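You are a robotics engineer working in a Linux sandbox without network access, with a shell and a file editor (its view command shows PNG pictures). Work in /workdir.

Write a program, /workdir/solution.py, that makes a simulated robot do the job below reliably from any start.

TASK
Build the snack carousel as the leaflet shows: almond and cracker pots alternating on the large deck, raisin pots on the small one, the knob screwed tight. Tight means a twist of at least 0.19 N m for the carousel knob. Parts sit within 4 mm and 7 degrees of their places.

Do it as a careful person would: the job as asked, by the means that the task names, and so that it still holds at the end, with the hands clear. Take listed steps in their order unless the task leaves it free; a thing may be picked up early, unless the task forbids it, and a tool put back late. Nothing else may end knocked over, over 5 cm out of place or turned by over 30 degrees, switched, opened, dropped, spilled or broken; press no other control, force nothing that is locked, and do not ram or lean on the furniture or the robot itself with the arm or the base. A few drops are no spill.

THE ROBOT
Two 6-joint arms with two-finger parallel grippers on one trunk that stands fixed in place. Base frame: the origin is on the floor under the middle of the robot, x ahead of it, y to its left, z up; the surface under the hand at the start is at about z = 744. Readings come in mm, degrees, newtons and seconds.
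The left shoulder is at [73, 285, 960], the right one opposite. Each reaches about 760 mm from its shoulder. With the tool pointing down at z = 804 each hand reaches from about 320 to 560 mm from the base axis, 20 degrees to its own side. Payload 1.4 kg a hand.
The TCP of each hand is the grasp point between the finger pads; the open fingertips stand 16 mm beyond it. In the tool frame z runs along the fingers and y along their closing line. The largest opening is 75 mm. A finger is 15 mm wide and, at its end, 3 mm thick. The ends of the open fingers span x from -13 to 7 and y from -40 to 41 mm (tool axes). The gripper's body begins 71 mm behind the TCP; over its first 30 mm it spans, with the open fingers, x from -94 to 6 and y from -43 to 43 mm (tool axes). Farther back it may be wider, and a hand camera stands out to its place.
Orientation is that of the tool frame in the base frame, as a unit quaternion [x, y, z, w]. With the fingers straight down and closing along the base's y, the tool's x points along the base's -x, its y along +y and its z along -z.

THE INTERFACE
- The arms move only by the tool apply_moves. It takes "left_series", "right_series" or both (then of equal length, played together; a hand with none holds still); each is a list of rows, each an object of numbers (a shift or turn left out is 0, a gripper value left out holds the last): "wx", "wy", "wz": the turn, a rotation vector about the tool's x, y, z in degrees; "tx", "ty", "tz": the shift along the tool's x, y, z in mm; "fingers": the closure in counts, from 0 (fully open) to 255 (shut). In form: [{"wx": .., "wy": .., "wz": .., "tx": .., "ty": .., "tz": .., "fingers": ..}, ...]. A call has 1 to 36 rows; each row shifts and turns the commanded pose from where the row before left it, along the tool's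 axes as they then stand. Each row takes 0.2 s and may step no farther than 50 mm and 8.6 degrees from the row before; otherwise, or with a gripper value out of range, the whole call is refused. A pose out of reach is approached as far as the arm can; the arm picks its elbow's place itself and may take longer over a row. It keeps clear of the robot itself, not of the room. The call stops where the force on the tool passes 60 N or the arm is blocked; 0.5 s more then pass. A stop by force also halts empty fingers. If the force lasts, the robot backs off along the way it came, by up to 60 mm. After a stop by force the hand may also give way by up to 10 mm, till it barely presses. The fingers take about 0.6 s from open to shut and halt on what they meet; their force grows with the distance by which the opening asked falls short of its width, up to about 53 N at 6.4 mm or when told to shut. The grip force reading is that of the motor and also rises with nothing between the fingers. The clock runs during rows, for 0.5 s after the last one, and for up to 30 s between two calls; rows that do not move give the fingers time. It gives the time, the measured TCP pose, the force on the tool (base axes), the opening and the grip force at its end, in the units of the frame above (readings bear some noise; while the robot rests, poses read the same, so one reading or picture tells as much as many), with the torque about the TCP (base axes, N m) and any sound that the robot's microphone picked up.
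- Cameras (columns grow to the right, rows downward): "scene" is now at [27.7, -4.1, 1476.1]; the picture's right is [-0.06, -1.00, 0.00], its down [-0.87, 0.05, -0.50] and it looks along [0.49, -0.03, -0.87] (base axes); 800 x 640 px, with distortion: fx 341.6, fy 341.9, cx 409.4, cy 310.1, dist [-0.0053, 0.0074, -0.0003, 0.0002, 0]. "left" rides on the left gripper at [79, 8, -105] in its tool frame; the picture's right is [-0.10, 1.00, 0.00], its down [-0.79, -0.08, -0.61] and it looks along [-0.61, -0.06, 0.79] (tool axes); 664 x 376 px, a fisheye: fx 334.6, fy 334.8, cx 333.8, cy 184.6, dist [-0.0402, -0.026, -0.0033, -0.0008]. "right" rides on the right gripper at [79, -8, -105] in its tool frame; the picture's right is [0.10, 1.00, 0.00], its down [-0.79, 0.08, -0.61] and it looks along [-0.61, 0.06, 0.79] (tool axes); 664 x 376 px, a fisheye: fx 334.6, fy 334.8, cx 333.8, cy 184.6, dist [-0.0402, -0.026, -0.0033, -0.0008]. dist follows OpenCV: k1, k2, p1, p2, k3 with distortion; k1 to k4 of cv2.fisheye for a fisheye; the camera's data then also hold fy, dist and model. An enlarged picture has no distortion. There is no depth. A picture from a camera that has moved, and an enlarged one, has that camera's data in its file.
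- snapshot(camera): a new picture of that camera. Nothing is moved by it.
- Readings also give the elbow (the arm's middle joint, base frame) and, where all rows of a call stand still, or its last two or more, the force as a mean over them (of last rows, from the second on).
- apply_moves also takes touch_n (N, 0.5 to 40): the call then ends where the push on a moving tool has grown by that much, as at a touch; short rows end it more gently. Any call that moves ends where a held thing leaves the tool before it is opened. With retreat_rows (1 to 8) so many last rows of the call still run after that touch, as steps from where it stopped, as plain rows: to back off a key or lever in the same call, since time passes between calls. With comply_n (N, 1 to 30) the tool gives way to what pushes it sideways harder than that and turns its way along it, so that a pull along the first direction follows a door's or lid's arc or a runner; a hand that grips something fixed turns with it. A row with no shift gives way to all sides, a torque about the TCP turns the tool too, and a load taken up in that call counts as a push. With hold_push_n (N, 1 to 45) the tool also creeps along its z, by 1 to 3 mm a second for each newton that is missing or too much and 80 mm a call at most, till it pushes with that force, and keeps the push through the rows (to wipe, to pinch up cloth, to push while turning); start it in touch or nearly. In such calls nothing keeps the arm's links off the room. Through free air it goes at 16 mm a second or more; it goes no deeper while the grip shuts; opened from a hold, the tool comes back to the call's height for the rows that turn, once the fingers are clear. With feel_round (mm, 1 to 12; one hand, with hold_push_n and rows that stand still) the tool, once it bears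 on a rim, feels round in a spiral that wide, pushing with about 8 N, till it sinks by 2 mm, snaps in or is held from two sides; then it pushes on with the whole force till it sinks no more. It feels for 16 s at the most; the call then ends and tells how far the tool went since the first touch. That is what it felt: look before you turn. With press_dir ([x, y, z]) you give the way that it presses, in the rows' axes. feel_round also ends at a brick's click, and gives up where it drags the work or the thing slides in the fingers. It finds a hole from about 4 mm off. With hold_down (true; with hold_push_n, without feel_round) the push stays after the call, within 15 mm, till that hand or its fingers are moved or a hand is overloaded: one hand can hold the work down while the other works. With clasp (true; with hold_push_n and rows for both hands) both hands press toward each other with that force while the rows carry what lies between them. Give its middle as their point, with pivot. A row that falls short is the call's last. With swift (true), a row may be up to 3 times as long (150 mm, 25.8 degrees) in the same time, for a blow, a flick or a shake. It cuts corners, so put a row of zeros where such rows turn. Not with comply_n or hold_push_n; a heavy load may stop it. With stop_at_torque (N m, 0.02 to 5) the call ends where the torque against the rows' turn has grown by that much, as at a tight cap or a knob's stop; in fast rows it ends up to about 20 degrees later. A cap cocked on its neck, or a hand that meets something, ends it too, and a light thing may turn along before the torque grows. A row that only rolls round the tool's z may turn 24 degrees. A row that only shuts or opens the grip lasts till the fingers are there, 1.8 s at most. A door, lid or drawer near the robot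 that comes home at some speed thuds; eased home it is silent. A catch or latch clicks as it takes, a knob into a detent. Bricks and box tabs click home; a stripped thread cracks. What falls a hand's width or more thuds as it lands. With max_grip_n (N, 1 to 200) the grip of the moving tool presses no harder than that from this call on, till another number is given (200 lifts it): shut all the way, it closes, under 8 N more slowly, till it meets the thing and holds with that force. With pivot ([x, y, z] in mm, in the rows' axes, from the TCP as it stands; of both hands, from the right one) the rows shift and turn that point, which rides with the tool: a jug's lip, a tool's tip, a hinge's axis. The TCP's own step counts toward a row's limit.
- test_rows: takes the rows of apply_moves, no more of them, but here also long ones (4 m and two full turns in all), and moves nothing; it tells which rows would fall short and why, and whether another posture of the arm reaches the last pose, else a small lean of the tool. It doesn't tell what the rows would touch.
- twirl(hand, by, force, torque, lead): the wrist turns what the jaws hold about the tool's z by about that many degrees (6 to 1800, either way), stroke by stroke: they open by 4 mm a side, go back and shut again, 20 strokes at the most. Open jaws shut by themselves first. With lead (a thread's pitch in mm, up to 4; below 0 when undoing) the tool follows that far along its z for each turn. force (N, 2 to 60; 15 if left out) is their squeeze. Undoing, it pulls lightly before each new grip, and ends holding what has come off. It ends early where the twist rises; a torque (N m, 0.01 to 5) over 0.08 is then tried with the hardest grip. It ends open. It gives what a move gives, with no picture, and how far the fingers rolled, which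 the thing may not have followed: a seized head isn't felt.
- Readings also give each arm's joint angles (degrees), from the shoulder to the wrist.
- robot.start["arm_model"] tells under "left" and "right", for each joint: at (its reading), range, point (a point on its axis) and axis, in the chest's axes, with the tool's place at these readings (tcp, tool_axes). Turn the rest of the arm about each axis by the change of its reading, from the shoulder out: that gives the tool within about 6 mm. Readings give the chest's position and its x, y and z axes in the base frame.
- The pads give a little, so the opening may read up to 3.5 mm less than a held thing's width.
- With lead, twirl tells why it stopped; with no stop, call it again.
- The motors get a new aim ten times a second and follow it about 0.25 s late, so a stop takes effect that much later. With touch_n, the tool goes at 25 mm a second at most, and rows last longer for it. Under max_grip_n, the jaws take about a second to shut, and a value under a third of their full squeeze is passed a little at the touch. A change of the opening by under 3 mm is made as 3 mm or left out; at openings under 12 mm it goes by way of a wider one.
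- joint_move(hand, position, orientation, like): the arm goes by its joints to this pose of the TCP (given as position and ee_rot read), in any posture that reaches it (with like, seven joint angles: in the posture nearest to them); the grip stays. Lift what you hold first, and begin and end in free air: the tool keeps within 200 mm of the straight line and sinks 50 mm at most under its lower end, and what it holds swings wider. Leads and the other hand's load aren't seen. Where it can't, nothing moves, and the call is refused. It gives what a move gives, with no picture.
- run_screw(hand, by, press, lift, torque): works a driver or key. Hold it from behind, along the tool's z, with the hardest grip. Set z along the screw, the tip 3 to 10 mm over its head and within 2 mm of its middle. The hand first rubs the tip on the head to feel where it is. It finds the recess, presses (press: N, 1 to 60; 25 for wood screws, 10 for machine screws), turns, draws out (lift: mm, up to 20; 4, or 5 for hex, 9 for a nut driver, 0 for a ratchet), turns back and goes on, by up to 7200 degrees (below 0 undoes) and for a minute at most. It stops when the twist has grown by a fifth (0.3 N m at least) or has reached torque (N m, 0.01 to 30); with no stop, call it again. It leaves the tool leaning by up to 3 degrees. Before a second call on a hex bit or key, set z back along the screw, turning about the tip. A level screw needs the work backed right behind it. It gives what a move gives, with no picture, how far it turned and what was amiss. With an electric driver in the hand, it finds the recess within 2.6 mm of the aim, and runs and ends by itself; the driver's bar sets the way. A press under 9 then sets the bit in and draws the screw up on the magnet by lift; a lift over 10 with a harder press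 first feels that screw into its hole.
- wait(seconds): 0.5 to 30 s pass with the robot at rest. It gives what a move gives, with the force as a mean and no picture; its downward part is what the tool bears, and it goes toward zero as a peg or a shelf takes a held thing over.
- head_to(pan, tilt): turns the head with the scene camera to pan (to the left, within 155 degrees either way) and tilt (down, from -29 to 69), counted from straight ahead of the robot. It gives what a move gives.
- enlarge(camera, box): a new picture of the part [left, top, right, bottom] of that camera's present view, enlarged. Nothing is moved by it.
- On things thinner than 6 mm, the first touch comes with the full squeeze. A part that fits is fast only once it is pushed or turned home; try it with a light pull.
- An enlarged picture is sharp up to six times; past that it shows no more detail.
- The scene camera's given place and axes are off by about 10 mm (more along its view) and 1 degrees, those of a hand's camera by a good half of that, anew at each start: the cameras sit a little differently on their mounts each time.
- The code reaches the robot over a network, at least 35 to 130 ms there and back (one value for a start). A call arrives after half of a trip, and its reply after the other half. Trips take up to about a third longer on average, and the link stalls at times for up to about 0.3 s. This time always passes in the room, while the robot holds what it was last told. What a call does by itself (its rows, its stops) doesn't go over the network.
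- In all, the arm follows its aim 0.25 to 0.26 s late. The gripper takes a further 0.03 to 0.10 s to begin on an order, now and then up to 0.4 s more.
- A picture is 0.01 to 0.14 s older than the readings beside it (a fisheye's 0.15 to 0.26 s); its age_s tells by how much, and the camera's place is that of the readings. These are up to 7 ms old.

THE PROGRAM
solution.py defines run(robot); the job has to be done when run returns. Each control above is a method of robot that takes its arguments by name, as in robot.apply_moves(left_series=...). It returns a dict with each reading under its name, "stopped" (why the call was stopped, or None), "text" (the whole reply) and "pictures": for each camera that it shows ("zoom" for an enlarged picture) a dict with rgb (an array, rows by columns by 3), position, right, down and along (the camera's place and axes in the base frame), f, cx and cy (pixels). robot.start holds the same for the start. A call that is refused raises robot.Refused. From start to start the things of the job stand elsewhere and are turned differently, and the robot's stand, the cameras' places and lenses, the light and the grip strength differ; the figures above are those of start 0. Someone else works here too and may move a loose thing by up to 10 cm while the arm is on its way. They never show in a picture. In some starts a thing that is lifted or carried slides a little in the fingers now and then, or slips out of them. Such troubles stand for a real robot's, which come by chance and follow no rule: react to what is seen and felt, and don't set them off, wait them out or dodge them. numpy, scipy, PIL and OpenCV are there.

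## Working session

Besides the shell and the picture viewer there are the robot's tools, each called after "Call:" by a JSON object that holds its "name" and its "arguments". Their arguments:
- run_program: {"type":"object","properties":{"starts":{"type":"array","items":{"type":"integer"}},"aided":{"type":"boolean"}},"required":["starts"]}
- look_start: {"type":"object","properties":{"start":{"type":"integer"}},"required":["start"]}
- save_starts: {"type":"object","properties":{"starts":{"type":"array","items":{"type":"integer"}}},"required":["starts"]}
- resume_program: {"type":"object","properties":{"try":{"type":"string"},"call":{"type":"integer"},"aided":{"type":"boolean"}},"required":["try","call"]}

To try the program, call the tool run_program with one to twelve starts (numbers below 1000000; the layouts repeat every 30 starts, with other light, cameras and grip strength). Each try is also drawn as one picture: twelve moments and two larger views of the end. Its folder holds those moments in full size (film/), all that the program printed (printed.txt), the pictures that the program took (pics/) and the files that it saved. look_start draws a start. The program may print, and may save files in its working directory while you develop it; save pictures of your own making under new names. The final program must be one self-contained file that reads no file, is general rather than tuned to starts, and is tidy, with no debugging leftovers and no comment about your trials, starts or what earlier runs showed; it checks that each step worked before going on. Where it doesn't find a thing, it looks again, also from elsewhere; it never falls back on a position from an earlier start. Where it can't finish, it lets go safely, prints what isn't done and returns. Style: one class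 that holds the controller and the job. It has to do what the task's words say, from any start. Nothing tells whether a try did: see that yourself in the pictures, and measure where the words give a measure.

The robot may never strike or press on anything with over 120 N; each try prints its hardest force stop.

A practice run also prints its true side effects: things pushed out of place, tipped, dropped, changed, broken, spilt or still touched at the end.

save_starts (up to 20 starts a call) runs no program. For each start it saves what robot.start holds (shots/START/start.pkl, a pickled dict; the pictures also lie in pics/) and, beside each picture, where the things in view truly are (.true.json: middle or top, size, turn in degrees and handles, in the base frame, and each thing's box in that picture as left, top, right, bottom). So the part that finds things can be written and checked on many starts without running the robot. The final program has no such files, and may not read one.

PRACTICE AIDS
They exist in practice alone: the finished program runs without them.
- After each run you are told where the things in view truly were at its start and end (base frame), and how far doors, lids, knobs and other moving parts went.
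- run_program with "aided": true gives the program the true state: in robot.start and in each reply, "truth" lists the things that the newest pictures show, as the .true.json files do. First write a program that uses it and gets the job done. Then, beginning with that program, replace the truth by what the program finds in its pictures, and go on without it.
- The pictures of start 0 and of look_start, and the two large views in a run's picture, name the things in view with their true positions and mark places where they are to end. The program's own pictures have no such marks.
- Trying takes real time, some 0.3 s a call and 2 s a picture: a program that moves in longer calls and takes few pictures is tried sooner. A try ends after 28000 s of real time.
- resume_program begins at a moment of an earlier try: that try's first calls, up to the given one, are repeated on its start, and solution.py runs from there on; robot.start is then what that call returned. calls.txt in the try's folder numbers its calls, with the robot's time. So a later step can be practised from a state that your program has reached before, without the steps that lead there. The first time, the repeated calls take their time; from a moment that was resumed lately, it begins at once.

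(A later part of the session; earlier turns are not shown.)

```bash
cd /workdir && cat src/e_plan.py src/f_find.py
```

```text
# ---------------------------------------------------------------- planning

FAR = 30.0  # A clearance beyond this many mm is of no interest.
AROUND = np.arange(0, 360, 7.5)
# Where a part may be held: height on its axis, the tool's z at that point, and a cost.
POT_HOLDS = [(53, 2, 0), (54, 8, 0.5), (42, 4, 0.4), (42, 10, 0.9), (30, 8, 1), (14, 8, 1.5)]
HOLDS = {
    "almond pot": POT_HOLDS,
    "cracker pot": POT_HOLDS,
    "raisin pot": [(39, 2, 0), (40, 8, 0.5), (30, 4, 0.4), (30, 10, 0.9), (20, 8, 1), (10, 8, 1.5)],
    "bearing": [(6, 8, 0), (6, 10.5, 0), (6, 12.5, 0.6)],
    "collar": [(4.7, 9, 0), (4.7, 11.8, 0), (4.7, 13.3, 0.6)],
    "short spacer": [(9, 7.5, 0), (9, 10, 0.3), (9, 12.5, 1)],
    "long spacer": [(27, 4, 0), (29, 8, 0.3), (31, 11, 1), (20, 8, 0.7)],
    "knob": [(27, 3, 0), (27, 8, 0.4), (27, 11, 1)],
    "large deck": [(26, 3, 0), (28, 8, 0.7)],
    "small deck": [(24, 4, 0), (25, 8, 0.7)],
}


class Room:
    """What an arm has to keep clear of: parts and furniture."""

    TRUNK = frame(pos=[60, 0, 875]), np.array([100, 420, 20])

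    def __init__(self, parts, furniture, boxes=()):
        self.parts, self.boxes = parts, [self.TRUNK, *furniture.boxes, *boxes]
        self.floors, self.pegs = [furniture.table, furniture.board], furniture.pegs

    def clearance(self, middles, radii):
        """For each set of balls, the gap to the nearest thing. Fingertips may come close to table and board."""
        points, sizes = middles.reshape(-1, 3), np.tile(radii, len(middles))
        gaps, low = np.full(len(points), FAR), points[:, 2] - sizes < TABLE + FAR
        ground = np.min([box_distance(floor, points[low]) for floor in self.floors], 0) - sizes[low]
        gaps[low] = np.min([ground + 4 * np.clip(ground * 5, -1, 1) * (sizes[low] < 3),
                            *(box_distance(peg, points[low]) - sizes[low] for peg in self.pegs)], 0)
        for box in self.boxes:
            gaps = np.minimum(gaps, box_distance(box, points) - sizes)
        lengths = np.sum(points ** 2, 1)
        for part in self.parts:
            reach = np.hypot(part.radius, part.height / 2) + sizes + FAR
            near = np.flatnonzero(lengths - 2 * points @ part.middle + part.middle @ part.middle < reach ** 2)
            gaps[near] = np.minimum(gaps[near], part.distance(points[near]) - sizes[near])
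        return (gaps - np.clip(sizes / 4 - 1, 0, 3)).reshape(middles.shape[:2]).min(1)


def box_distance(box, points):
    outside = np.abs(carry(inverse(box[0]), points)) - box[1]
    return norm(np.maximum(outside, 0)) + np.minimum(outside.max(-1), 0)


def load_balls(held):
    """Balls along the rims and flanks of a held part."""
    return np.pad(np.vstack(list(held.rims())), ((0, 0), (0, 1)), constant_values=3)


def grips_for(part):
    """Tool poses in the part's frame, leaning off its axis by any angle, and their costs."""
    grips, costs = [], []
    for lean, (height, depth, cost) in itertools.product(np.arange(-175, 181, 5.0), HOLDS[part.kind]):
        rot = spin([0, 1, 0], 180 + lean)
        grips.append(frame(rot, height * part.scale * UP - rot @ [depth / 4 - 3, 0, depth]))
        costs.append(cost + min(abs(lean), 60) / 40)
    return np.array(grips), np.array(costs)


def tools_around(part, grips):
    """Tool poses for each grip at each angle round the part's axis."""
    return (part.pose @ frame(spin(UP, AROUND)) @ grips[:, None]).reshape(-1, 4, 4)


def way_out(tools):
    """The direction along which open fingers come to a part and leave it: between upward and their own length."""
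    closing = tools[..., :3, 1]
    return unit(2 * (UP - closing[..., 2:] * closing) - tools[..., :3, 2])


def strain(arm, room, balls, *stages):
    """The cost of having the tool at each of these poses in every stage; infinite where it cannot be there."""
    cost, alive = np.zeros((2, len(stages[0]))), np.arange(len(stages[0]))
    for tools in stages:
        joints, leeway = arm.solve(tools[alive])
        fit = leeway > 0
        fit[fit] = room.clearance(*arm_balls(arm, joints[fit], balls[::-9])) > 0
        alive, joints, leeway = alive[fit], joints[fit], leeway[fit]
        clearance = room.clearance(*arm_balls(arm, joints, balls))
        cost[:, alive] = np.maximum(cost[:, alive], [3 / (leeway + 1.5), 8 / (np.maximum(clearance, 0) + 0.7)])
        alive = alive[clearance > 0]
    total = np.full(len(stages[0]), np.inf)
    total[alive] = cost[:, alive].sum(0)
    return total


def opening_for(part, gap):
    return min(part.girth + 2 * gap, 75.0)


def taking_costs(arm, room, part, grips):
    tools = tools_around(part, grips)
    stages = [shifted(tools, distance * way_out(tools)) for distance in (0, 10, 22, 40)]
    return strain(arm, room, hand_balls(arm, opening_for(part, 6)), *stages).reshape(len(grips), -1)


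def setting_costs(arm, room, goal, grips, entry):
    """Costs of lowering a part by `entry` mm to its goal, and how far above the goal the hand has to let go."""
    tools, balls = tools_around(goal, grips), hand_balls(arm, opening_for(goal, 5))
    cost = strain(arm, room, balls, shifted(tools, (entry + 20) * UP), shifted(tools, entry * UP))
    best, short = np.full(len(tools), np.inf), np.zeros(len(tools))
    for height in np.linspace(entry, 0, 2 + int(entry / 8))[1:]:
        alive = np.isfinite(cost)
        cost[alive] = np.maximum(cost[alive], strain(arm, room, balls, shifted(tools[alive], height * UP)))
        if height < max(1, entry - 40):
            better = cost + height / 12 < best
            best[better], short[better] = cost[better] + height / 12, height
    return best.reshape(len(grips), -1), short.reshape(len(grips), -1)


class Planner:
    """Finds the cheapest way to get a part to a seat, or else out of the way, with stops to grip it anew."""

    REGRIP = 5

    def __init__(self, arms, room, stops, seat=None, entry=0):
        self.room, self.stops, self.seat = room, stops, seat
        self.grips, self.grip_costs = grips_for(seat or stops[0])
        # For each arm and grip: where to carry the part, and the cost from there on.
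        self.targets = {arm: np.full(len(self.grips), seat) for arm in arms}
        self.onward = {arm: setting_costs(arm, room, seat, self.grips, entry)[0].min(1) if seat
                       else np.full(len(self.grips), np.inf) for arm in arms}

    @cached_property
    def stop_costs(self):
        return [{arm: taking_costs(arm, self.room, stop, self.grips).min(1) for arm in self.onward} for stop in self.stops]

    def allow_another_stop(self):
        leaving = [min(np.min(costs[arm] + self.grip_costs + onward) for arm, onward in self.onward.items())
                   if self.seat else 0 for costs in self.stop_costs]
        for stop, costs, cost in zip(self.stops, self.stop_costs, leaving):
            for arm, onward in self.onward.items():
                total = costs[arm] + cost + self.REGRIP * (1 + stop.tilt / 90)
                self.targets[arm][total < onward] = stop
                np.minimum(onward, total, out=onward)

    def best(self, parts):
        """The arm, the part, the grip on it and where to carry it; None if there is no way."""
        ways = [(arm, part, shape, taking_costs(arm, self.room, shape, self.grips) + self.grip_costs[:, None])
                for arm in self.onward for part in parts
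                for shape in ([part, part.flipped] if part.kind in WASHERS and part.tilt > 45 else [part])]
        for stops in range(5):
            arm, part, shape, taking = min(ways, key=lambda way: np.min(way[3] + self.onward[way[0]][:, None]))
            total = taking + self.onward[arm][:, None]
            if total.min() < 9 * (stops + 1):
                i, j = np.unravel_index(total.argmin(), total.shape)
                print(' plan', arm.side, part.kind, part.middle.round(), 'tilt %.0f lean %d hold %d cost %.1f take %.1f stops %d' % (shape.tilt, i // len(HOLDS[part.kind]) * 5 - 175, i % len(HOLDS[part.kind]), total[i, j], taking[i, j], stops), 'seat' if self.targets[arm][i] is self.seat else (self.targets[arm][i].middle.round(), self.targets[arm][i].axis))  #D
                part.pose = shape.pose
                return arm, part, frame(spin(UP, AROUND[j])) @ self.grips[i], self.targets[arm][i]
            self.allow_another_stop()
        return None


def outlooks(arm, room, view, points, count, leans, random):
    """Joint angles, unlike one another, at which a hand's camera with this view shows all the points best."""
    turns = random.uniform([-170, leans[0], -30], [170, leans[1], 30], (6000, 3)).T
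    rots = spin(UP, turns[0]) @ spin([0, 1, 0], 180 - turns[1]) @ spin([1, 0, 0], turns[2])
    sights = arm.mount[:3, 3] + random.uniform(200, 420, (len(rots), 1)) * unit([-0.4, 0, 1])
    tools = frame(rots, random.choice(points, len(rots)) - np.einsum("nij,nj->ni", rots, sights))
    tools = tools[strain(arm, room, hand_balls(arm, 75) + [0, 0, 0, 25], tools) < 1.5]
    joints, cameras = arm.solve(tools)[0], tools @ arm.mount
    sights = cameras[:, None, :3, 3] - points
    detail = np.array([view.shows(points, 15, camera) for camera in cameras]) * (300 * sights[..., 2] / norm(sights) ** 2) ** 2
    seen, novelty, chosen = np.zeros(len(points)), np.ones(len(tools)), []
    for _ in range(min(count, len(tools))):
        best = np.argmax((1 - np.exp(-detail)) @ np.exp(-seen) * novelty)
        seen += detail[best]
        novelty = np.minimum(novelty, np.sqrt(norm((joints - joints[best]) / [50, 60, 80, 70, 70, 90])))
        chosen.append(joints[best])
    return sorted(chosen, key=lambda angles: angles[5])


def route(arm, room, balls, goal):
    """Joint angles along a short, clear way from where the arm is to the goal; None if there is none."""
    ends = np.stack([arm.joints, goal])
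    tools = arm.chain(ends)[0]
    end_gaps = room.clearance(*arm_balls(arm, ends, balls))
    low, high = arm.kinematics.limits.T + arm.errors[6:12]

    def via(*poses):
        return list(np.clip(arm.solve(np.array(poses))[0], low + 3, high - 3))

    lifts = sorted(itertools.product((0, 30, 70, 120, 180), repeat=2), key=sum)
    detours = [via(shifted(tools[0], a * UP), shifted(tools[1], b * UP)) for a, b in lifts]
    random = np.random.default_rng(0)
    detours += [via(*shifted(tools, random.normal([-20, 0, 80], 45, (2, 3)))) for _ in range(40)]
    detours += [[first, (first + last) / 2 + random.normal([0, -15, 0, 0, 0, 0], 10).clip(-20, 20), last]
                for first, last in detours]
    best, best_slack = None, -np.inf
    for detour in detours:
        corners = [ends[0], *np.clip(detour, low + 2, high - 2), ends[1]]
        path = np.vstack([np.linspace(a, b, 2 + int(norm((b - a) * [1, 1, 0.8, 0.5, 0.4, 0.25]))) for a, b in zip(corners, corners[1:])])
        middles, radii = arm_balls(arm, path, balls)
        gone = np.r_[0, np.cumsum(norm(np.diff(middles[:, 0], axis=0)))]
        wanted = np.minimum(np.minimum(end_gaps[0] + 0.15 * gone, end_gaps[1] + 0.15 * (gone[-1] - gone)) - 3, 22)
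        slack = np.min(room.clearance(middles, radii) - wanted)
        if slack > best_slack:
            best, best_slack = path, slack
        if slack > 0:
            break
    return best if best_slack > -8 else None


def paced(poses, step, step_degrees):
    """Poses picked along a path, a row apart, starting and ending gently."""
    turns = norm(turn_of(np.swapaxes(poses[:-1, :3, :3], 1, 2) @ poses[1:, :3, :3]))
    gone = np.r_[0, np.cumsum(np.maximum(norm(np.diff(poses[:, :3, 3], axis=0)) / step, turns / step_degrees) + 1e-9)]
    count = int(np.ceil(gone[-1] + min(1.7, gone[-1])))
    pace = np.minimum(np.minimum(np.arange(count) + 1, count - np.arange(count)) * 0.4, 1)
    marks = np.interp(np.cumsum(pace) / pace.sum() * gone[-1], gone, np.arange(len(gone)))
    return [blend(poses[i], poses[i + 1], mark - i) for mark in marks for i in [min(int(mark), len(poses) - 2)]]


# ----------------------------------------------------------------- finding

AREA = np.array([[220, -740], [840, 700]], float)  # The part of the table that is searched.
BOARD = 9.0
# Colours against white: log brightness, and red - green and green - blue as shares of the sum; then their spreads.
WHITE = (-0.1, 0.01, 0.01), (0.35, 0.03, 0.035)
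BRASS = (-0.85, 0.12, 0.33), (0.4, 0.07, 0.1)
WALNUT = (-0.8, 0.16, 0.15), (0.35, 0.08, 0.1)
COLOURS = {  # Of a part's first drum, and of its last if that differs.
    "almond pot": [((-1.0, 0.22, 0.14), (0.35, 0.09, 0.1)), ((-1.0, 0.18, 0.15), (0.4, 0.07, 0.08))],
    "cracker pot": [((-0.3, 0.04, 0.29), (0.35, 0.055, 0.09)), ((-0.8, 0.14, 0.23), (0.45, 0.07, 0.1))],
    "raisin pot": [((-0.6, 0.11, -0.18), (0.4, 0.06, 0.08)), ((-1.35, 0.11, 0.08), (0.4, 0.06, 0.08))],
    "bearing": [((-0.4, 0.01, 0.01), (0.35, 0.035, 0.04))],
    "knob": [WALNUT, BRASS], "collar": [BRASS], "large deck": [WALNUT], "small deck": [WALNUT],
    "foot": [WHITE], "long spacer": [WHITE], "short spacer": [WHITE],
}
POT_RESTS = {0: 0, 17: 0.03, 42: 0.08, 67: 0.08, 90: 0.04, 180: 0.15}
RESTS = {**dict.fromkeys(POTS, POT_RESTS), "knob": {0: 0, 68: 0.08, 180: 0}, "bearing": {0: 0, 17: 0.04},
         "collar": {0: 0, 22: 0.04, 34: 0.04}, "long spacer": {0: 0, 28: 0.08, 90: 0.02}, "short spacer": {0: 0, 28: 0.05, 90: 0.02}}


def overhead(pictures, detail=1.4):
    """One picture, looking straight down, from several that were taken from one place."""
    tiles = [View(picture) for picture in pictures]
    eye = tiles[0].eye
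    rows, columns = ((AREA[1] - AREA[0]) * detail).astype(int)
    cy, cx = (AREA[1] - eye[:2]) * detail
    view = View(dict(rgb=np.zeros((rows, columns, 3), np.float32), position=eye, right=[0, -1, 0], down=[-1, 0, 0],
                     along=-UP, f=(eye[2] - TABLE) * detail, cx=cx, cy=cy))
    points = view.at_height(np.mgrid[:columns, :rows].T, TABLE)
    view.blocked[:] = 1
    for tile in tiles:
        shown, rgb = tile.shows(points, 0), sample(tile.rgb, tile.project(points)).astype(np.float32)
        shared = shown & (view.blocked == 0)
        gain = view.rgb[shared].mean(0) / rgb[shared].mean(0) if shared.any() else 1
        view.rgb[shown], view.blocked[shown] = gain * rgb[shown], 0
    view.blocked = cv2.dilate(view.blocked, np.ones((9, 9)))
    middle = view.rgb[np.abs(points[..., 1]) < 250]
    view.white = np.median(middle[middle[:, 2] >= np.percentile(middle[:, 2], 95)], 0)
    return view


def level_grid(height, step=4):
    """Points all over the searched area at one height."""
    return np.mgrid[AREA[0, 0]:AREA[1, 0]:step, AREA[0, 1]:AREA[1, 1]:step, height:height + 1].T[0]


def match_white(view, other):
    """Gives a view its white from one that has it, by the points of the table that both show."""
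    points = level_grid(TABLE + BOARD / 2, 10)
    points = points[view.shows(points) & other.shows(points)][None]
    own, known = (sample(v.rgb, v.project(points))[0] + 1.0 for v in (view, other))
    view.white = other.white * np.median(own / known, 0)


def likeness(view, colour):
    """For each pixel, how likely it has this colour rather than one that is common in the picture."""
    if not hasattr(view, "shades"):
        rgb = cv2.GaussianBlur((view.rgb / view.white + 0.02).astype(np.float32), (0, 0), 1.2)
        total = rgb.sum(2)
        view.shades = np.dstack([np.log(total / 3), -np.diff(rgb) / total[..., None]])
        cell = np.array([0.08, 0.015, 0.02])
        bins = tuple(np.clip((view.shades - [-3, -0.3, -0.4]) / cell, 0, 63).astype(int).transpose(2, 0, 1))
        counts = np.zeros((64, 64, 64))
        np.add.at(counts, tuple(index[view.blocked == 0][::7] for index in bins), 1)
        view.commonness = (ndimage.gaussian_filter(counts, (2.5, 1, 1)) / counts.sum() / cell.prod()).astype(np.float32)[bins]
    middle, spread = np.array(colour, np.float32)
    density = 80 * np.exp(-0.5 * np.square(view.shades - middle) @ spread ** -2)
    return density / (density + view.commonness + 6)


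def models_of(kind, scales, upright=False):
    """The part in every way that it may rest, each with a handicap for how seldom it does so."""
    models = []
    for (tilt, handicap), scale in itertools.product({0: 0}.items() if upright else RESTS.get(kind, {0: 0}).items(), scales):
        flat = tilt % 180 == 0
        turns = np.arange(0, 360 / (len(DRUMS[kind]) - 2), 5) if kind in DECKS else [0] if flat else np.arange(0, 360, 30 if tilt > 60 else 45)
        levels = [BOARD] if kind in DECKS else [0] if kind == "foot" or tilt % 90 else [0, BOARD]
        for turn, level in itertools.product(turns, levels):
            part = Part(kind, frame(spin(UP, turn) @ spin([0, 1, 0], tilt)), scale)
            models.append((part.at(shifted(part.pose, (TABLE + level * scale - part.lowest) * UP)), handicap))
    return models


class Finder:
    """Looks for parts in several views, the first from overhead: colours tell where to try, edges decide."""

    def __init__(self, views, known, chance):
        self.views, self.known, self.chance = views, list(known), chance
        self.grains = {view: cv2.GaussianBlur(view.grain, (0, 0), 2.2) for view in views}
        self.like = cache(likeness)

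    def seeds(self, models):
        """Places at which the colour or the round top of the part's first drum stands out, the best first."""
        model, above = models[0][0], self.views[0]
        points = np.stack([level_grid(height) for height in {8 * round(part.core[2] / 8) for part, _ in models}])
        votes, voters = np.zeros((2, *points.shape[:-1]))
        for view in self.views[::-1]:
            free = np.ones(view.blocked.shape, np.float32)
            for part in self.known:
                for corners in part.rims():
                    cv2.fillConvexPoly(free, cv2.convexHull(view.project(corners).astype(np.int32)), 0)
            pixels = view.project(points)
            weights = view.shows(points) * sample(cv2.erode(free, np.ones((7, 7))), pixels)
            votes += weights * sample(self.like(view, COLOURS[model.kind][0]), pixels)
            voters += weights
        near, wide = (ndimage.gaussian_filter(votes / (voters + 0.5), np.array([0, k, k]) * model.radius / 4) for k in (0.45, 1.2))
        radius = model.radius * above.focal[0] / (above.eye[2] - model.core[2])
        offsets = np.mgrid[-int(radius) - 4:radius + 4, -int(radius) - 4:radius + 4].T
        circle = np.abs(norm(offsets) - radius) < 2.5
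        roundness = sum(cv2.filter2D(above.grain[..., i], -1, doubled(unit(offsets))[..., i] * circle / circle.sum()) for i in (0, 1))
        merit = near - wide + weights * np.sqrt(near) * sample(cv2.dilate(roundness, np.ones((7, 7))), pixels)
        merit *= self.chance(points)
        while True:
            seed = points.reshape(-1, 3)[merit.argmax()]
            yield seed
            merit[norm(np.cross(points - seed, unit(seed - above.eye))) < np.clip(1.3 * model.radius, 20, 60)] = -1

    def rate(self, part, views, shifts=np.zeros((1, 3))):
        """How well edges and colours agree with the part at each of these shifts."""
        total, weight = np.zeros(len(shifts)), 0.3
        for view in views:
            edges = Edges.of(view, part, 0, self.known, 5)
            if len(edges.points) < 6:
                continue
            moves = np.tensordot(shifts, edges.flow, (1, 1))
            grain = sample(self.grains[view] if len(shifts) > 1 else view.grain, edges.pixels + moves)
            agreement = np.average(np.einsum("spk,pk->sp", grain, doubled(edges.normals)), 1, edges.trust)
            drums = part.drums[edges.drums]
            cores = carry(part.pose, np.column_stack([drums[:, :2], drums[:, 2:4].mean(1)]))
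            inner = view.project(0.75 * edges.points + 0.25 * cores) + moves
            first, last = (sample(self.like(view, COLOURS[part.kind][i]), inner) for i in (0, -1))
            colour = np.average(np.where(edges.drums < len(part.drums) - 1, first, last), 1, np.sqrt(edges.trust))
            total += edges.share_in_view * (agreement + 0.5 * colour)
            weight += edges.share_in_view
        return total / weight

    def fits_in(self, part, shifts=0):
        return np.minimum(self.chance(part.top + shifts), self.chance(part.on_axis(0) + shifts)) > 0

    def best_near(self, seed, models):
        """The rating and the best fit of any of these models whose first drum lies near the seed."""
        above = self.views[0]
        around = seed + np.mgrid[-20:21:20, -20:21:20, -20:21:20].reshape(3, -1).T
        views = [above, *sorted(self.views[1:], key=lambda view: -view.shows(around).mean() / norm(view.eye - seed))[:4]]
        shifts = np.mgrid[-42:43:3, -42:43:3, :1].reshape(3, -1).T
        shifts = shifts[norm(shifts) < models[0][0].radius + 3]
        tried, fits = [], []
        for model, handicap in models:
            part = model.at(shifted(model.pose, above.at_height(above.project(seed), model.core[2]) - model.core))
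            ratings = self.rate(part, views, shifts) * self.fits_in(part, shifts)
            tried.append((ratings.max() - handicap, part.at(shifted(part.pose, shifts[ratings.argmax()])), handicap))
        for _, part, handicap in sorted(tried, key=lambda entry: -entry[0])[:4]:
            part = fit_part(part, views, [8, 8, 3, 10, 10, 10] if handicap else [8, 8, 1, 0, 0, 10], (5, 3, 2, 2), self.known)
            fits.append((self.rate(part, views)[0] * self.fits_in(part) - handicap, part))
        return max(fits, key=lambda entry: entry[0])

    def find(self, models, count, sure, least):
        """Up to so many parts that look like one of the models."""
        found, fits = [], []

        def accept(bar):
            for rating, part in sorted(fits, key=lambda entry: -entry[0]):
                apart = all(other.distance(part.middle) > 0.3 * min(part.radius, part.height) for other in self.known)
                if rating > bar and apart and len(found) < count:
                    part.rating = rating
                    found.append(part)
                    self.known.append(part)

        for seed in itertools.islice(self.seeds(models), count + 9):
            fits.append(self.best_near(seed, models))
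            accept(sure)
            if len(found) == count:
                break
        accept(least)
        self.fits = fits
        return found
```

```bash
cd /workdir && cat src/g_room.py src/x_rec.py mk.py ed.py
```

```text
class Furniture:
    """The table's frame (at the foot, x toward the back), with the wall, the leaflet and the parts' board as boxes."""

    LEAFLET, LEAFLET_LEAN = (424, 300), 33
    BOARD_SIZE, PEGS = (210, 390), [(-70, 76, BOARD), (-70, -2, BOARD)]

    def __init__(self, view, foot):
        self.view, self.origin = view, foot.pose[:3, 3]
        rgb = cv2.GaussianBlur((view.rgb / view.white).astype(np.float32), (0, 0), 1.5)
        rgb[view.blocked > 0] = np.nan
        paper, warmth = rgb.min(2), (rgb[..., 0] - rgb[..., 2]) / (rgb.sum(2) + 0.1)
        turn, back = self.line(paper, 0, np.arange(85, 220), np.arange(-170, 170, 4))
        (width, height), ys, margin = self.LEAFLET, np.arange(-120, 120), -back - np.arange(2, 12)
        right, left = (self.rises(paper, turn + 90, ys + end * width / 2, margin) for end in (-1, 1))
        leaflet = self.frame(turn) @ frame(spin([0, 1, 0], self.LEAFLET_LEAN), [back, ys[np.argmax(right - left)], 0])
        turn, self.wall = self.line(warmth, 90, np.arange(-700, -560), np.arange(-190, 280, 4))
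        turn, fronts = turn - 90, np.arange(-175, -225, -1)
        steps = norm(self.rises(rgb, turn, fronts, np.arange(-400, 400, 4)))
        self.front = fronts[np.argmax(steps > 0.5 * steps.max())] + 3
        self.pose = self.frame(turn)
        self.table = self.pose @ frame(pos=[self.front + 890, 0, -400]), np.array([900, 900, 400])
        self.board = self.find_board(turn, np.array([*self.BOARD_SIZE, 2 * BOARD]) * foot.scale / 2)
        self.pegs = [(self.board[0] @ frame(pos=np.multiply(peg, foot.scale)), np.array([4, 4, 8])) for peg in self.PEGS]
        self.boxes = [(leaflet @ frame(pos=[40, 0, height / 2]), np.array([40, width / 2, height / 2])),
                      (self.pose @ frame(pos=[0, self.wall - 200, 0]), np.array([900, 200, 900])),
                      (self.pose @ frame(pos=[520, 0, 0]), np.array([200, 900, 900]))]

    def frame(self, turn):
        return frame(spin(UP, turn), self.origin)

    def sheet(self, image, turn, xs, ys, height=0):
        """The picture's values on a grid that is turned about the foot."""
        points = np.stack(np.broadcast_arrays(xs[:, None], ys, height), -1)
        return sample(image, self.view.project(carry(self.frame(turn), points)))

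    def rises(self, image, turn, xs, ys):
        return np.nansum(self.sheet(image, turn, xs + 3, ys) - self.sheet(image, turn, xs - 3, ys), 1)

    def line(self, image, turn, xs, ys):
        """Turn and place of the line across which the picture's values rise most."""
        turns = turn + np.arange(-16, 16, 0.5)
        rises = np.array([self.rises(image, turn, xs, ys) for turn in turns])
        return turns[rises.max(1).argmax()], xs[rises.max(0).argmax()]

    def find_board(self, table_turn, half):
        xs, ys = np.arange(-260, 260, 2), np.arange(-640, -20, 2)
        border = np.zeros(half[:2].round().astype(int) + 1)
        border[[0, -1]], border[:, [0, -1]] = 1, -1
        grain, best = cv2.GaussianBlur(self.view.grain, (0, 0), 2), []
        for turn in table_turn + np.arange(-12, 12, 0.5):
            normal = self.view.project(self.origin + spin(UP, turn)[:, 0]) - self.view.project(self.origin)
            crosswise = self.sheet(grain, turn, xs, ys, half[2]) @ doubled(unit(normal))
            match = cv2.filter2D(crosswise, -1, border, borderType=cv2.BORDER_CONSTANT)
            best.append((match.max(), turn, xs[match.max(1).argmax()], ys[match.max(0).argmax()]))
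        _, turn, x, y = max(best)
        return self.frame(turn) @ frame(pos=[x, y, 0]), half

    def chance(self, points):
        """How readily a part is believed to be at these points: not off the table, less so by the leaflet."""
        over = carry(inverse(self.pose), points)[..., 0] > self.front - 30
        gaps = np.array([box_distance(box, points) for box in self.boxes])
        return (over & (gaps.min(0) > 4)) * np.clip(gaps[0] / 60, 0.5, 1)

    def level(self, point):
        return TABLE + self.board[1][2] * (box_distance(self.board, np.append(point[:2], TABLE)) < 0)


SURE = 0.87
COUNTS = {"large deck": 1, "small deck": 1, "raisin pot": 3, "cracker pot": 3, "almond pot": 3,
          "bearing": 1, "long spacer": 1, "short spacer": 1, "knob": 1, "collar": 1}


class Trouble(Exception):
    """A step did not work."""


class Scene:
    """What is known of the table: the parts, the furniture, and the filter that ties them to arms and cameras."""

    def __init__(self, view):
        self.head = view.carrier = Head(view.pose)
        finder = Finder([view], [], lambda points: np.abs(points[..., 1]) < 300)
        self.stack, self.pots = finder.find(models_of("foot", np.arange(0.86, 1.18, 0.02)), 1, 0.55, 0.45), []
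        if not self.stack:
            raise Trouble("the foot is not in sight")
        self.foot, self.last_seen = self.stack[0], []
        self.estimate, self.furniture = Estimate(self.foot.scale), Furniture(view, self.foot)
        finder.chance = self.furniture.chance
        self.loose = [deck for kind in DECKS for deck in finder.find(models_of(kind, [self.scale]), 1, 0.65, 0.5)]
        self.restart([], [view])
        for kind in POTS[::-1]:
            for pot in finder.find(models_of(kind, [self.scale], True), 3, 0.88, 0.88):
                sight = pot.top - view.eye
                pot.pose = shifted(pot.pose, sight * (self.furniture.level(pot.middle) - pot.lowest) / sight[2])
                self.loose.append(pot)
                self.estimate.enter(pot, [40, 40, 3, 4, 4, 0])
        self.observe(view)

    @property
    def scale(self):
        return self.estimate.scale

    @property
    def parts(self):
        return [*self.stack, *self.pots, *self.loose]

    def enter(self, part, shift):
        """Takes a loose part into the filter; one that stands flat on table or board is held to that."""
        spread = np.array([shift, shift, 3, 4, 4, 4], float)
        if part.tilt < 5:
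            part.pose = turn_about(part.on_axis(part.drums[0, 3]), aligning(part.axis, UP)) @ part.pose
            spread[3:] = 0, 0, 5 * (part.kind in DECKS)
            miss = min(TABLE + np.array([0, BOARD * self.scale]) - part.lowest, key=abs)
            if abs(miss) < 3.5:
                part.pose, spread[2] = shifted(part.pose, miss * UP), 0.1
        self.estimate.enter(part, spread)

    def drop(self, part):
        self.loose.remove(part)
        self.estimate.forget(part)
        self.last_seen = [*self.last_seen[-1:], part.middle]

    def restart(self, arms, views):
        """Goes through the views afresh, beginning from what is now believed."""
        self.estimate.enter(self.estimate, [4])
        self.estimate.enter(self.head, Head.SPREAD)
        for arm in arms:
            self.estimate.enter(arm, Arm.SPREAD)
        for part in self.parts:
            self.enter(part, 40)
        return [self.observe(view, reaches=(5, 3, 2, 2)) for view in views]

    def observe(self, view, **options):
        arm, hiding = view.carrier, self.parts
        if arm is not self.head:
            self.estimate.loosen(arm, Arm.WANDER)
            hiding += [arm.held.at(arm.tool @ arm.held.pose)] if arm.held else []
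        return self.estimate.observe(view, self.parts, hiding, **options)

    def missing(self):
        return {kind: lack for kind, count in COUNTS.items() if (lack := count - sum(part.kind == kind for part in self.parts))}

    def lost(self, view):
        """The loose parts that this view should show but does not."""
        found = [(part, Edges.of(view, part, 3, self.parts)) for part in self.loose]
        return [part for part, edges in found if edges.share_in_view > 0.7 and edges.trust.sum() > 15 and support([edges]) < 0.25]

    def search(self, views):
        """Looks for the missing parts in these views, of which the first is from overhead."""
        for view in views:
            view.pose = view.carrier.camera(view)[0]
            match_white(view, views[0])
        finder = Finder(views, self.parts, self.furniture.chance)
        for least in SURE, 0.55:
            for kind, count in self.missing().items():
                for part in finder.find(models_of(kind, [self.scale]), count, SURE, least):
                    self.loose.append(part)
                    self.enter(part, 2)
                print('  find', kind, ' '.join('%.2f/%d' % (r, p.tilt) for r, p in finder.fits))  #D

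    def stops(self, kind):
        """Poses, upright and lying, in which a part can be set down at a few free and handy spots."""
        model, furniture = Part(kind, np.eye(4), self.scale), self.furniture
        reach = max(model.radius, model.height / 2)
        points = level_grid(TABLE + 15, 10).reshape(-1, 3)
        x, y, _ = carry(inverse(furniture.pose), points).T
        flat = np.abs(box_distance((furniture.board[0], furniture.board[1] + 500 * UP), points)) > reach + 8
        gaps = np.min([*(part.distance(points) for part in self.loose), *(box_distance(box, points) - 30 for box in furniture.boxes),
                       *(2 * box_distance(peg, points) - reach for peg in furniture.pegs),
                       2 * (norm(points - self.foot.pose[:3, 3]) - self.sweep) - reach], 0) - reach
        side = y > 200 if kind in DECKS else y < 60
        merit = np.where(flat & side & (gaps > 15) & (x > furniture.front + reach + 18), np.minimum(gaps, 50), -np.inf)
        stops = []
        for handy in ([440, 300],) if kind in DECKS else ([440, -270], [340, -200], [350, 0]):
            best = np.argmax(merit - norm(points[:, :2] - handy) / 4)
            if np.isfinite(merit[best]):
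                lying = range(0, 360, 45) if model.height > model.radius and not stops else ()
                for rot in np.eye(3), *(spin(UP, turn) @ spin([0, 1, 0], 90) for turn in lying):
                    stop = Part.around(kind, points[best], rot[:, 2], self.scale)
                    stops.append(stop.at(shifted(stop.pose, (furniture.level(points[best]) - stop.lowest) * UP)))
                merit[norm(points - points[best]) < 50] = -np.inf
        return stops

    @property
    def sweep(self):
        """How far from the post the table has to be clear for the large deck."""
        return DRUMS["large deck"][0, 4] * self.scale + 14

    def next_seat(self, kind):
        """Where the next part on the post belongs."""
        below = self.stack[-1]
        height = self.foot.on_axis(self.foot.drums[0, 3])[2] if below is self.foot else below.top[2]
        return Part(kind, frame(pos=[*self.foot.pose[:2, 3], height]), self.scale)

    def riders(self, deck):
        """A deck and the pots on it."""
        return [deck, *(pot for pot in self.pots if (pot.kind == "raisin pot") == (deck.kind == "small deck"))]

    def ring_seat(self, deck, ring):
        """Where the pot in one of a deck's rings belongs."""
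        x, y, z = deck.drums[2 + ring, :3]
        return Part(POTS[2 if deck.kind == "small deck" else ring % 2], frame(pos=carry(deck.pose, [x, y, z])), self.scale)


import pickle, time, traceback
np.set_printoptions(precision=1,suppress=True,linewidth=170)
class Rec:
    def __init__(s,robot):
        s.r=robot; s.start=robot.start; s.Refused=robot.Refused; s.log=[('start',{},s.strip(robot.start))]; s.misses=[]; s.t=0; s.states={}; s.views={}
    def strip(s,r):
        o=dict(r); o['pictures']={c:{k:v for k,v in p.items() if k!='rgb'} for c,p in r.get('pictures',{}).items()}; return o
    def __getattr__(s,n):
        def f(**k):
            r=getattr(s.r,n)(**k); s.log.append((n,k,s.strip(r))); s.t=r.get('t',s.t)
            for l in r['text'].split('\n'):
                if l and not r.get('pictures') and not l.startswith(('t:','left','right','chest','head','scene','zoom','Picture','picture','truth')): print('   !! call',len(s.log)-1,l[:200])
            return r
        return f
    def keep(s,x):
        S=x.scene; things=[S.estimate,S.head,*x.arms,*S.parts]; P=lambda p:p and (p.kind,p.pose.copy(),p.scale)
        s.states[len(s.log)-1]=copy.deepcopy(dict(arms=[{**{k:v for k,v in vars(a).items() if k!='kinematics'},'held':P(a.held)} for a in x.arms],head=S.head.pose,scale=S.scale,cov=S.estimate.covariance,
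            owners=[things.index(o) for o in S.estimate.owners],furniture={k:v for k,v in vars(S.furniture).items() if k!='view'},rings=x.free_rings,**{k:[P(p) for p in getattr(S,k)] for k in('loose','stack','pots')}))
    def save(s): pickle.dump(s.log,open('log.pkl','wb')); pickle.dump(dict(states=s.states,misses=s.misses,views=s.views),open('state.pkl','wb'))
def restore(x,d):
    S=x.scene=Scene.__new__(Scene); S.head=Head(d['head']); S.estimate=Estimate(d['scale']); S.furniture=Furniture.__new__(Furniture); vars(S.furniture).update(d['furniture']); S.last_seen=[]
    for k in('loose','stack','pots'): setattr(S,k,[Part(*p) for p in d[k]])
    for a,v in zip(x.arms,d['arms']): vars(a).update(v); a.held=v['held'] and Part(*v['held'])
    S.foot=S.stack[0]; things=[S.estimate,S.head,*x.arms,*S.parts]; S.estimate.owners=[things[i] for i in d['owners']]; S.estimate.covariance=d['cov']; x.free_rings=d['rings']
def spy(rec):
    obs,chk=Scene.observe,CarouselBuilder.check_hold
    def observe(S,view,**k):
        a=view.carrier
        if not isinstance(a,Arm) or not rec.states: return obs(S,view,**k)
        near=min(S.parts,key=lambda p:p.distance(a.tool[:3,3])); b=near.top-a.tool[:3,3]; ok=obs(S,view,**k); H=[a.held.at(a.tool@a.held.pose)] if a.held else []
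        E=[(p,Edges.of(view,p,3,S.parts+H)) for p in S.parts]; low=min([(support([e]),p.kind) for p,e in E if e.share_in_view>.7 and e.trust.sum()>15],default=(1,''))
        print('   see',view.n,'-+'[ok],near.kind,'%.2f/%.2f'%(support([dict(E)[near]]),dict(E)[near].share_in_view),near.top-a.tool[:3,3]-b,'low %.2f %s'%low)
        rec.views[view.n]=(view.pose,[(p.kind,p.pose.copy(),p.scale) for p in S.parts+H]); return ok
    def check(x,arm,view):
        h=arm.held.pose; ok=chk(x,arm,view); print('   hold','-+'[ok],difference(arm.held.pose,h)); return ok
    Scene.observe,CarouselBuilder.check_hold=observe,check
RESUME=None
def run(robot):
    robot=Rec(robot); spy(robot); t=time.time()
    if RESUME: robot.start=RESUME['start']
    x=CarouselBuilder(robot)
    if RESUME:
        restore(x,RESUME['state']); x.survey=lambda:0; del STEPS[:len(x.scene.stack)+len(x.scene.pots)-1]
    try: x.build()
    except Exception: print(traceback.format_exc())
    if x.scene: robot.keep(x)
    robot.save(); print('END t',robot.t,'real %.0f cpu %.0f'%(time.time()-t,time.process_time()))
"""mk.py [extra files] | mk.py resume RUN CALL [extra] | mk.py final"""
import sys,glob,pickle,base64,zlib,numpy as np
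a=sys.argv[1:]; src=''.join(open(f).read() for f in sorted(glob.glob('src/[a-w]_*.py')))
if a[:1]==['final']:
    src=''.join(l for l in src.splitlines(True) if not l.rstrip().endswith('#D'))+'def run(robot):\n    CarouselBuilder(robot).build()\n'
else:
    src+=open('src/x_rec.py').read()
    if a[:1]==['resume']:
        run,call=a[1],int(a[2]); a=a[3:]; st=pickle.load(open(run+'/log.pkl','rb'))[0][2]
        for c,p in st['pictures'].items(): p['rgb']=np.zeros((640,800,3) if c=='scene' else (376,664,3),np.uint8)
        src+='import base64,zlib\nRESUME=pickle.loads(zlib.decompress(base64.b64decode(%r)))\n'%base64.b64encode(zlib.compress(pickle.dumps(dict(start=st,state=pickle.load(open(run+'/state.pkl','rb'))['states'][call]))))
    src+=''.join(open(f).read() for f in a)
compile(src,'solution.py','exec'); open('solution.py','w').write(src)
def edit(f,*pairs):
    s=open('/workdir/src/'+f).read()
    for a,b in zip(pairs[::2],pairs[1::2]):
        if isinstance(a,tuple): i=s.index(a[0]); j=s.index(a[1],i) if a[1] else len(s); s=s[:i]+b+s[j:]
        else: assert s.count(a)>=1,(f,a); s=s.replace(a,b)
    open('/workdir/src/'+f,'w').write(s)
```

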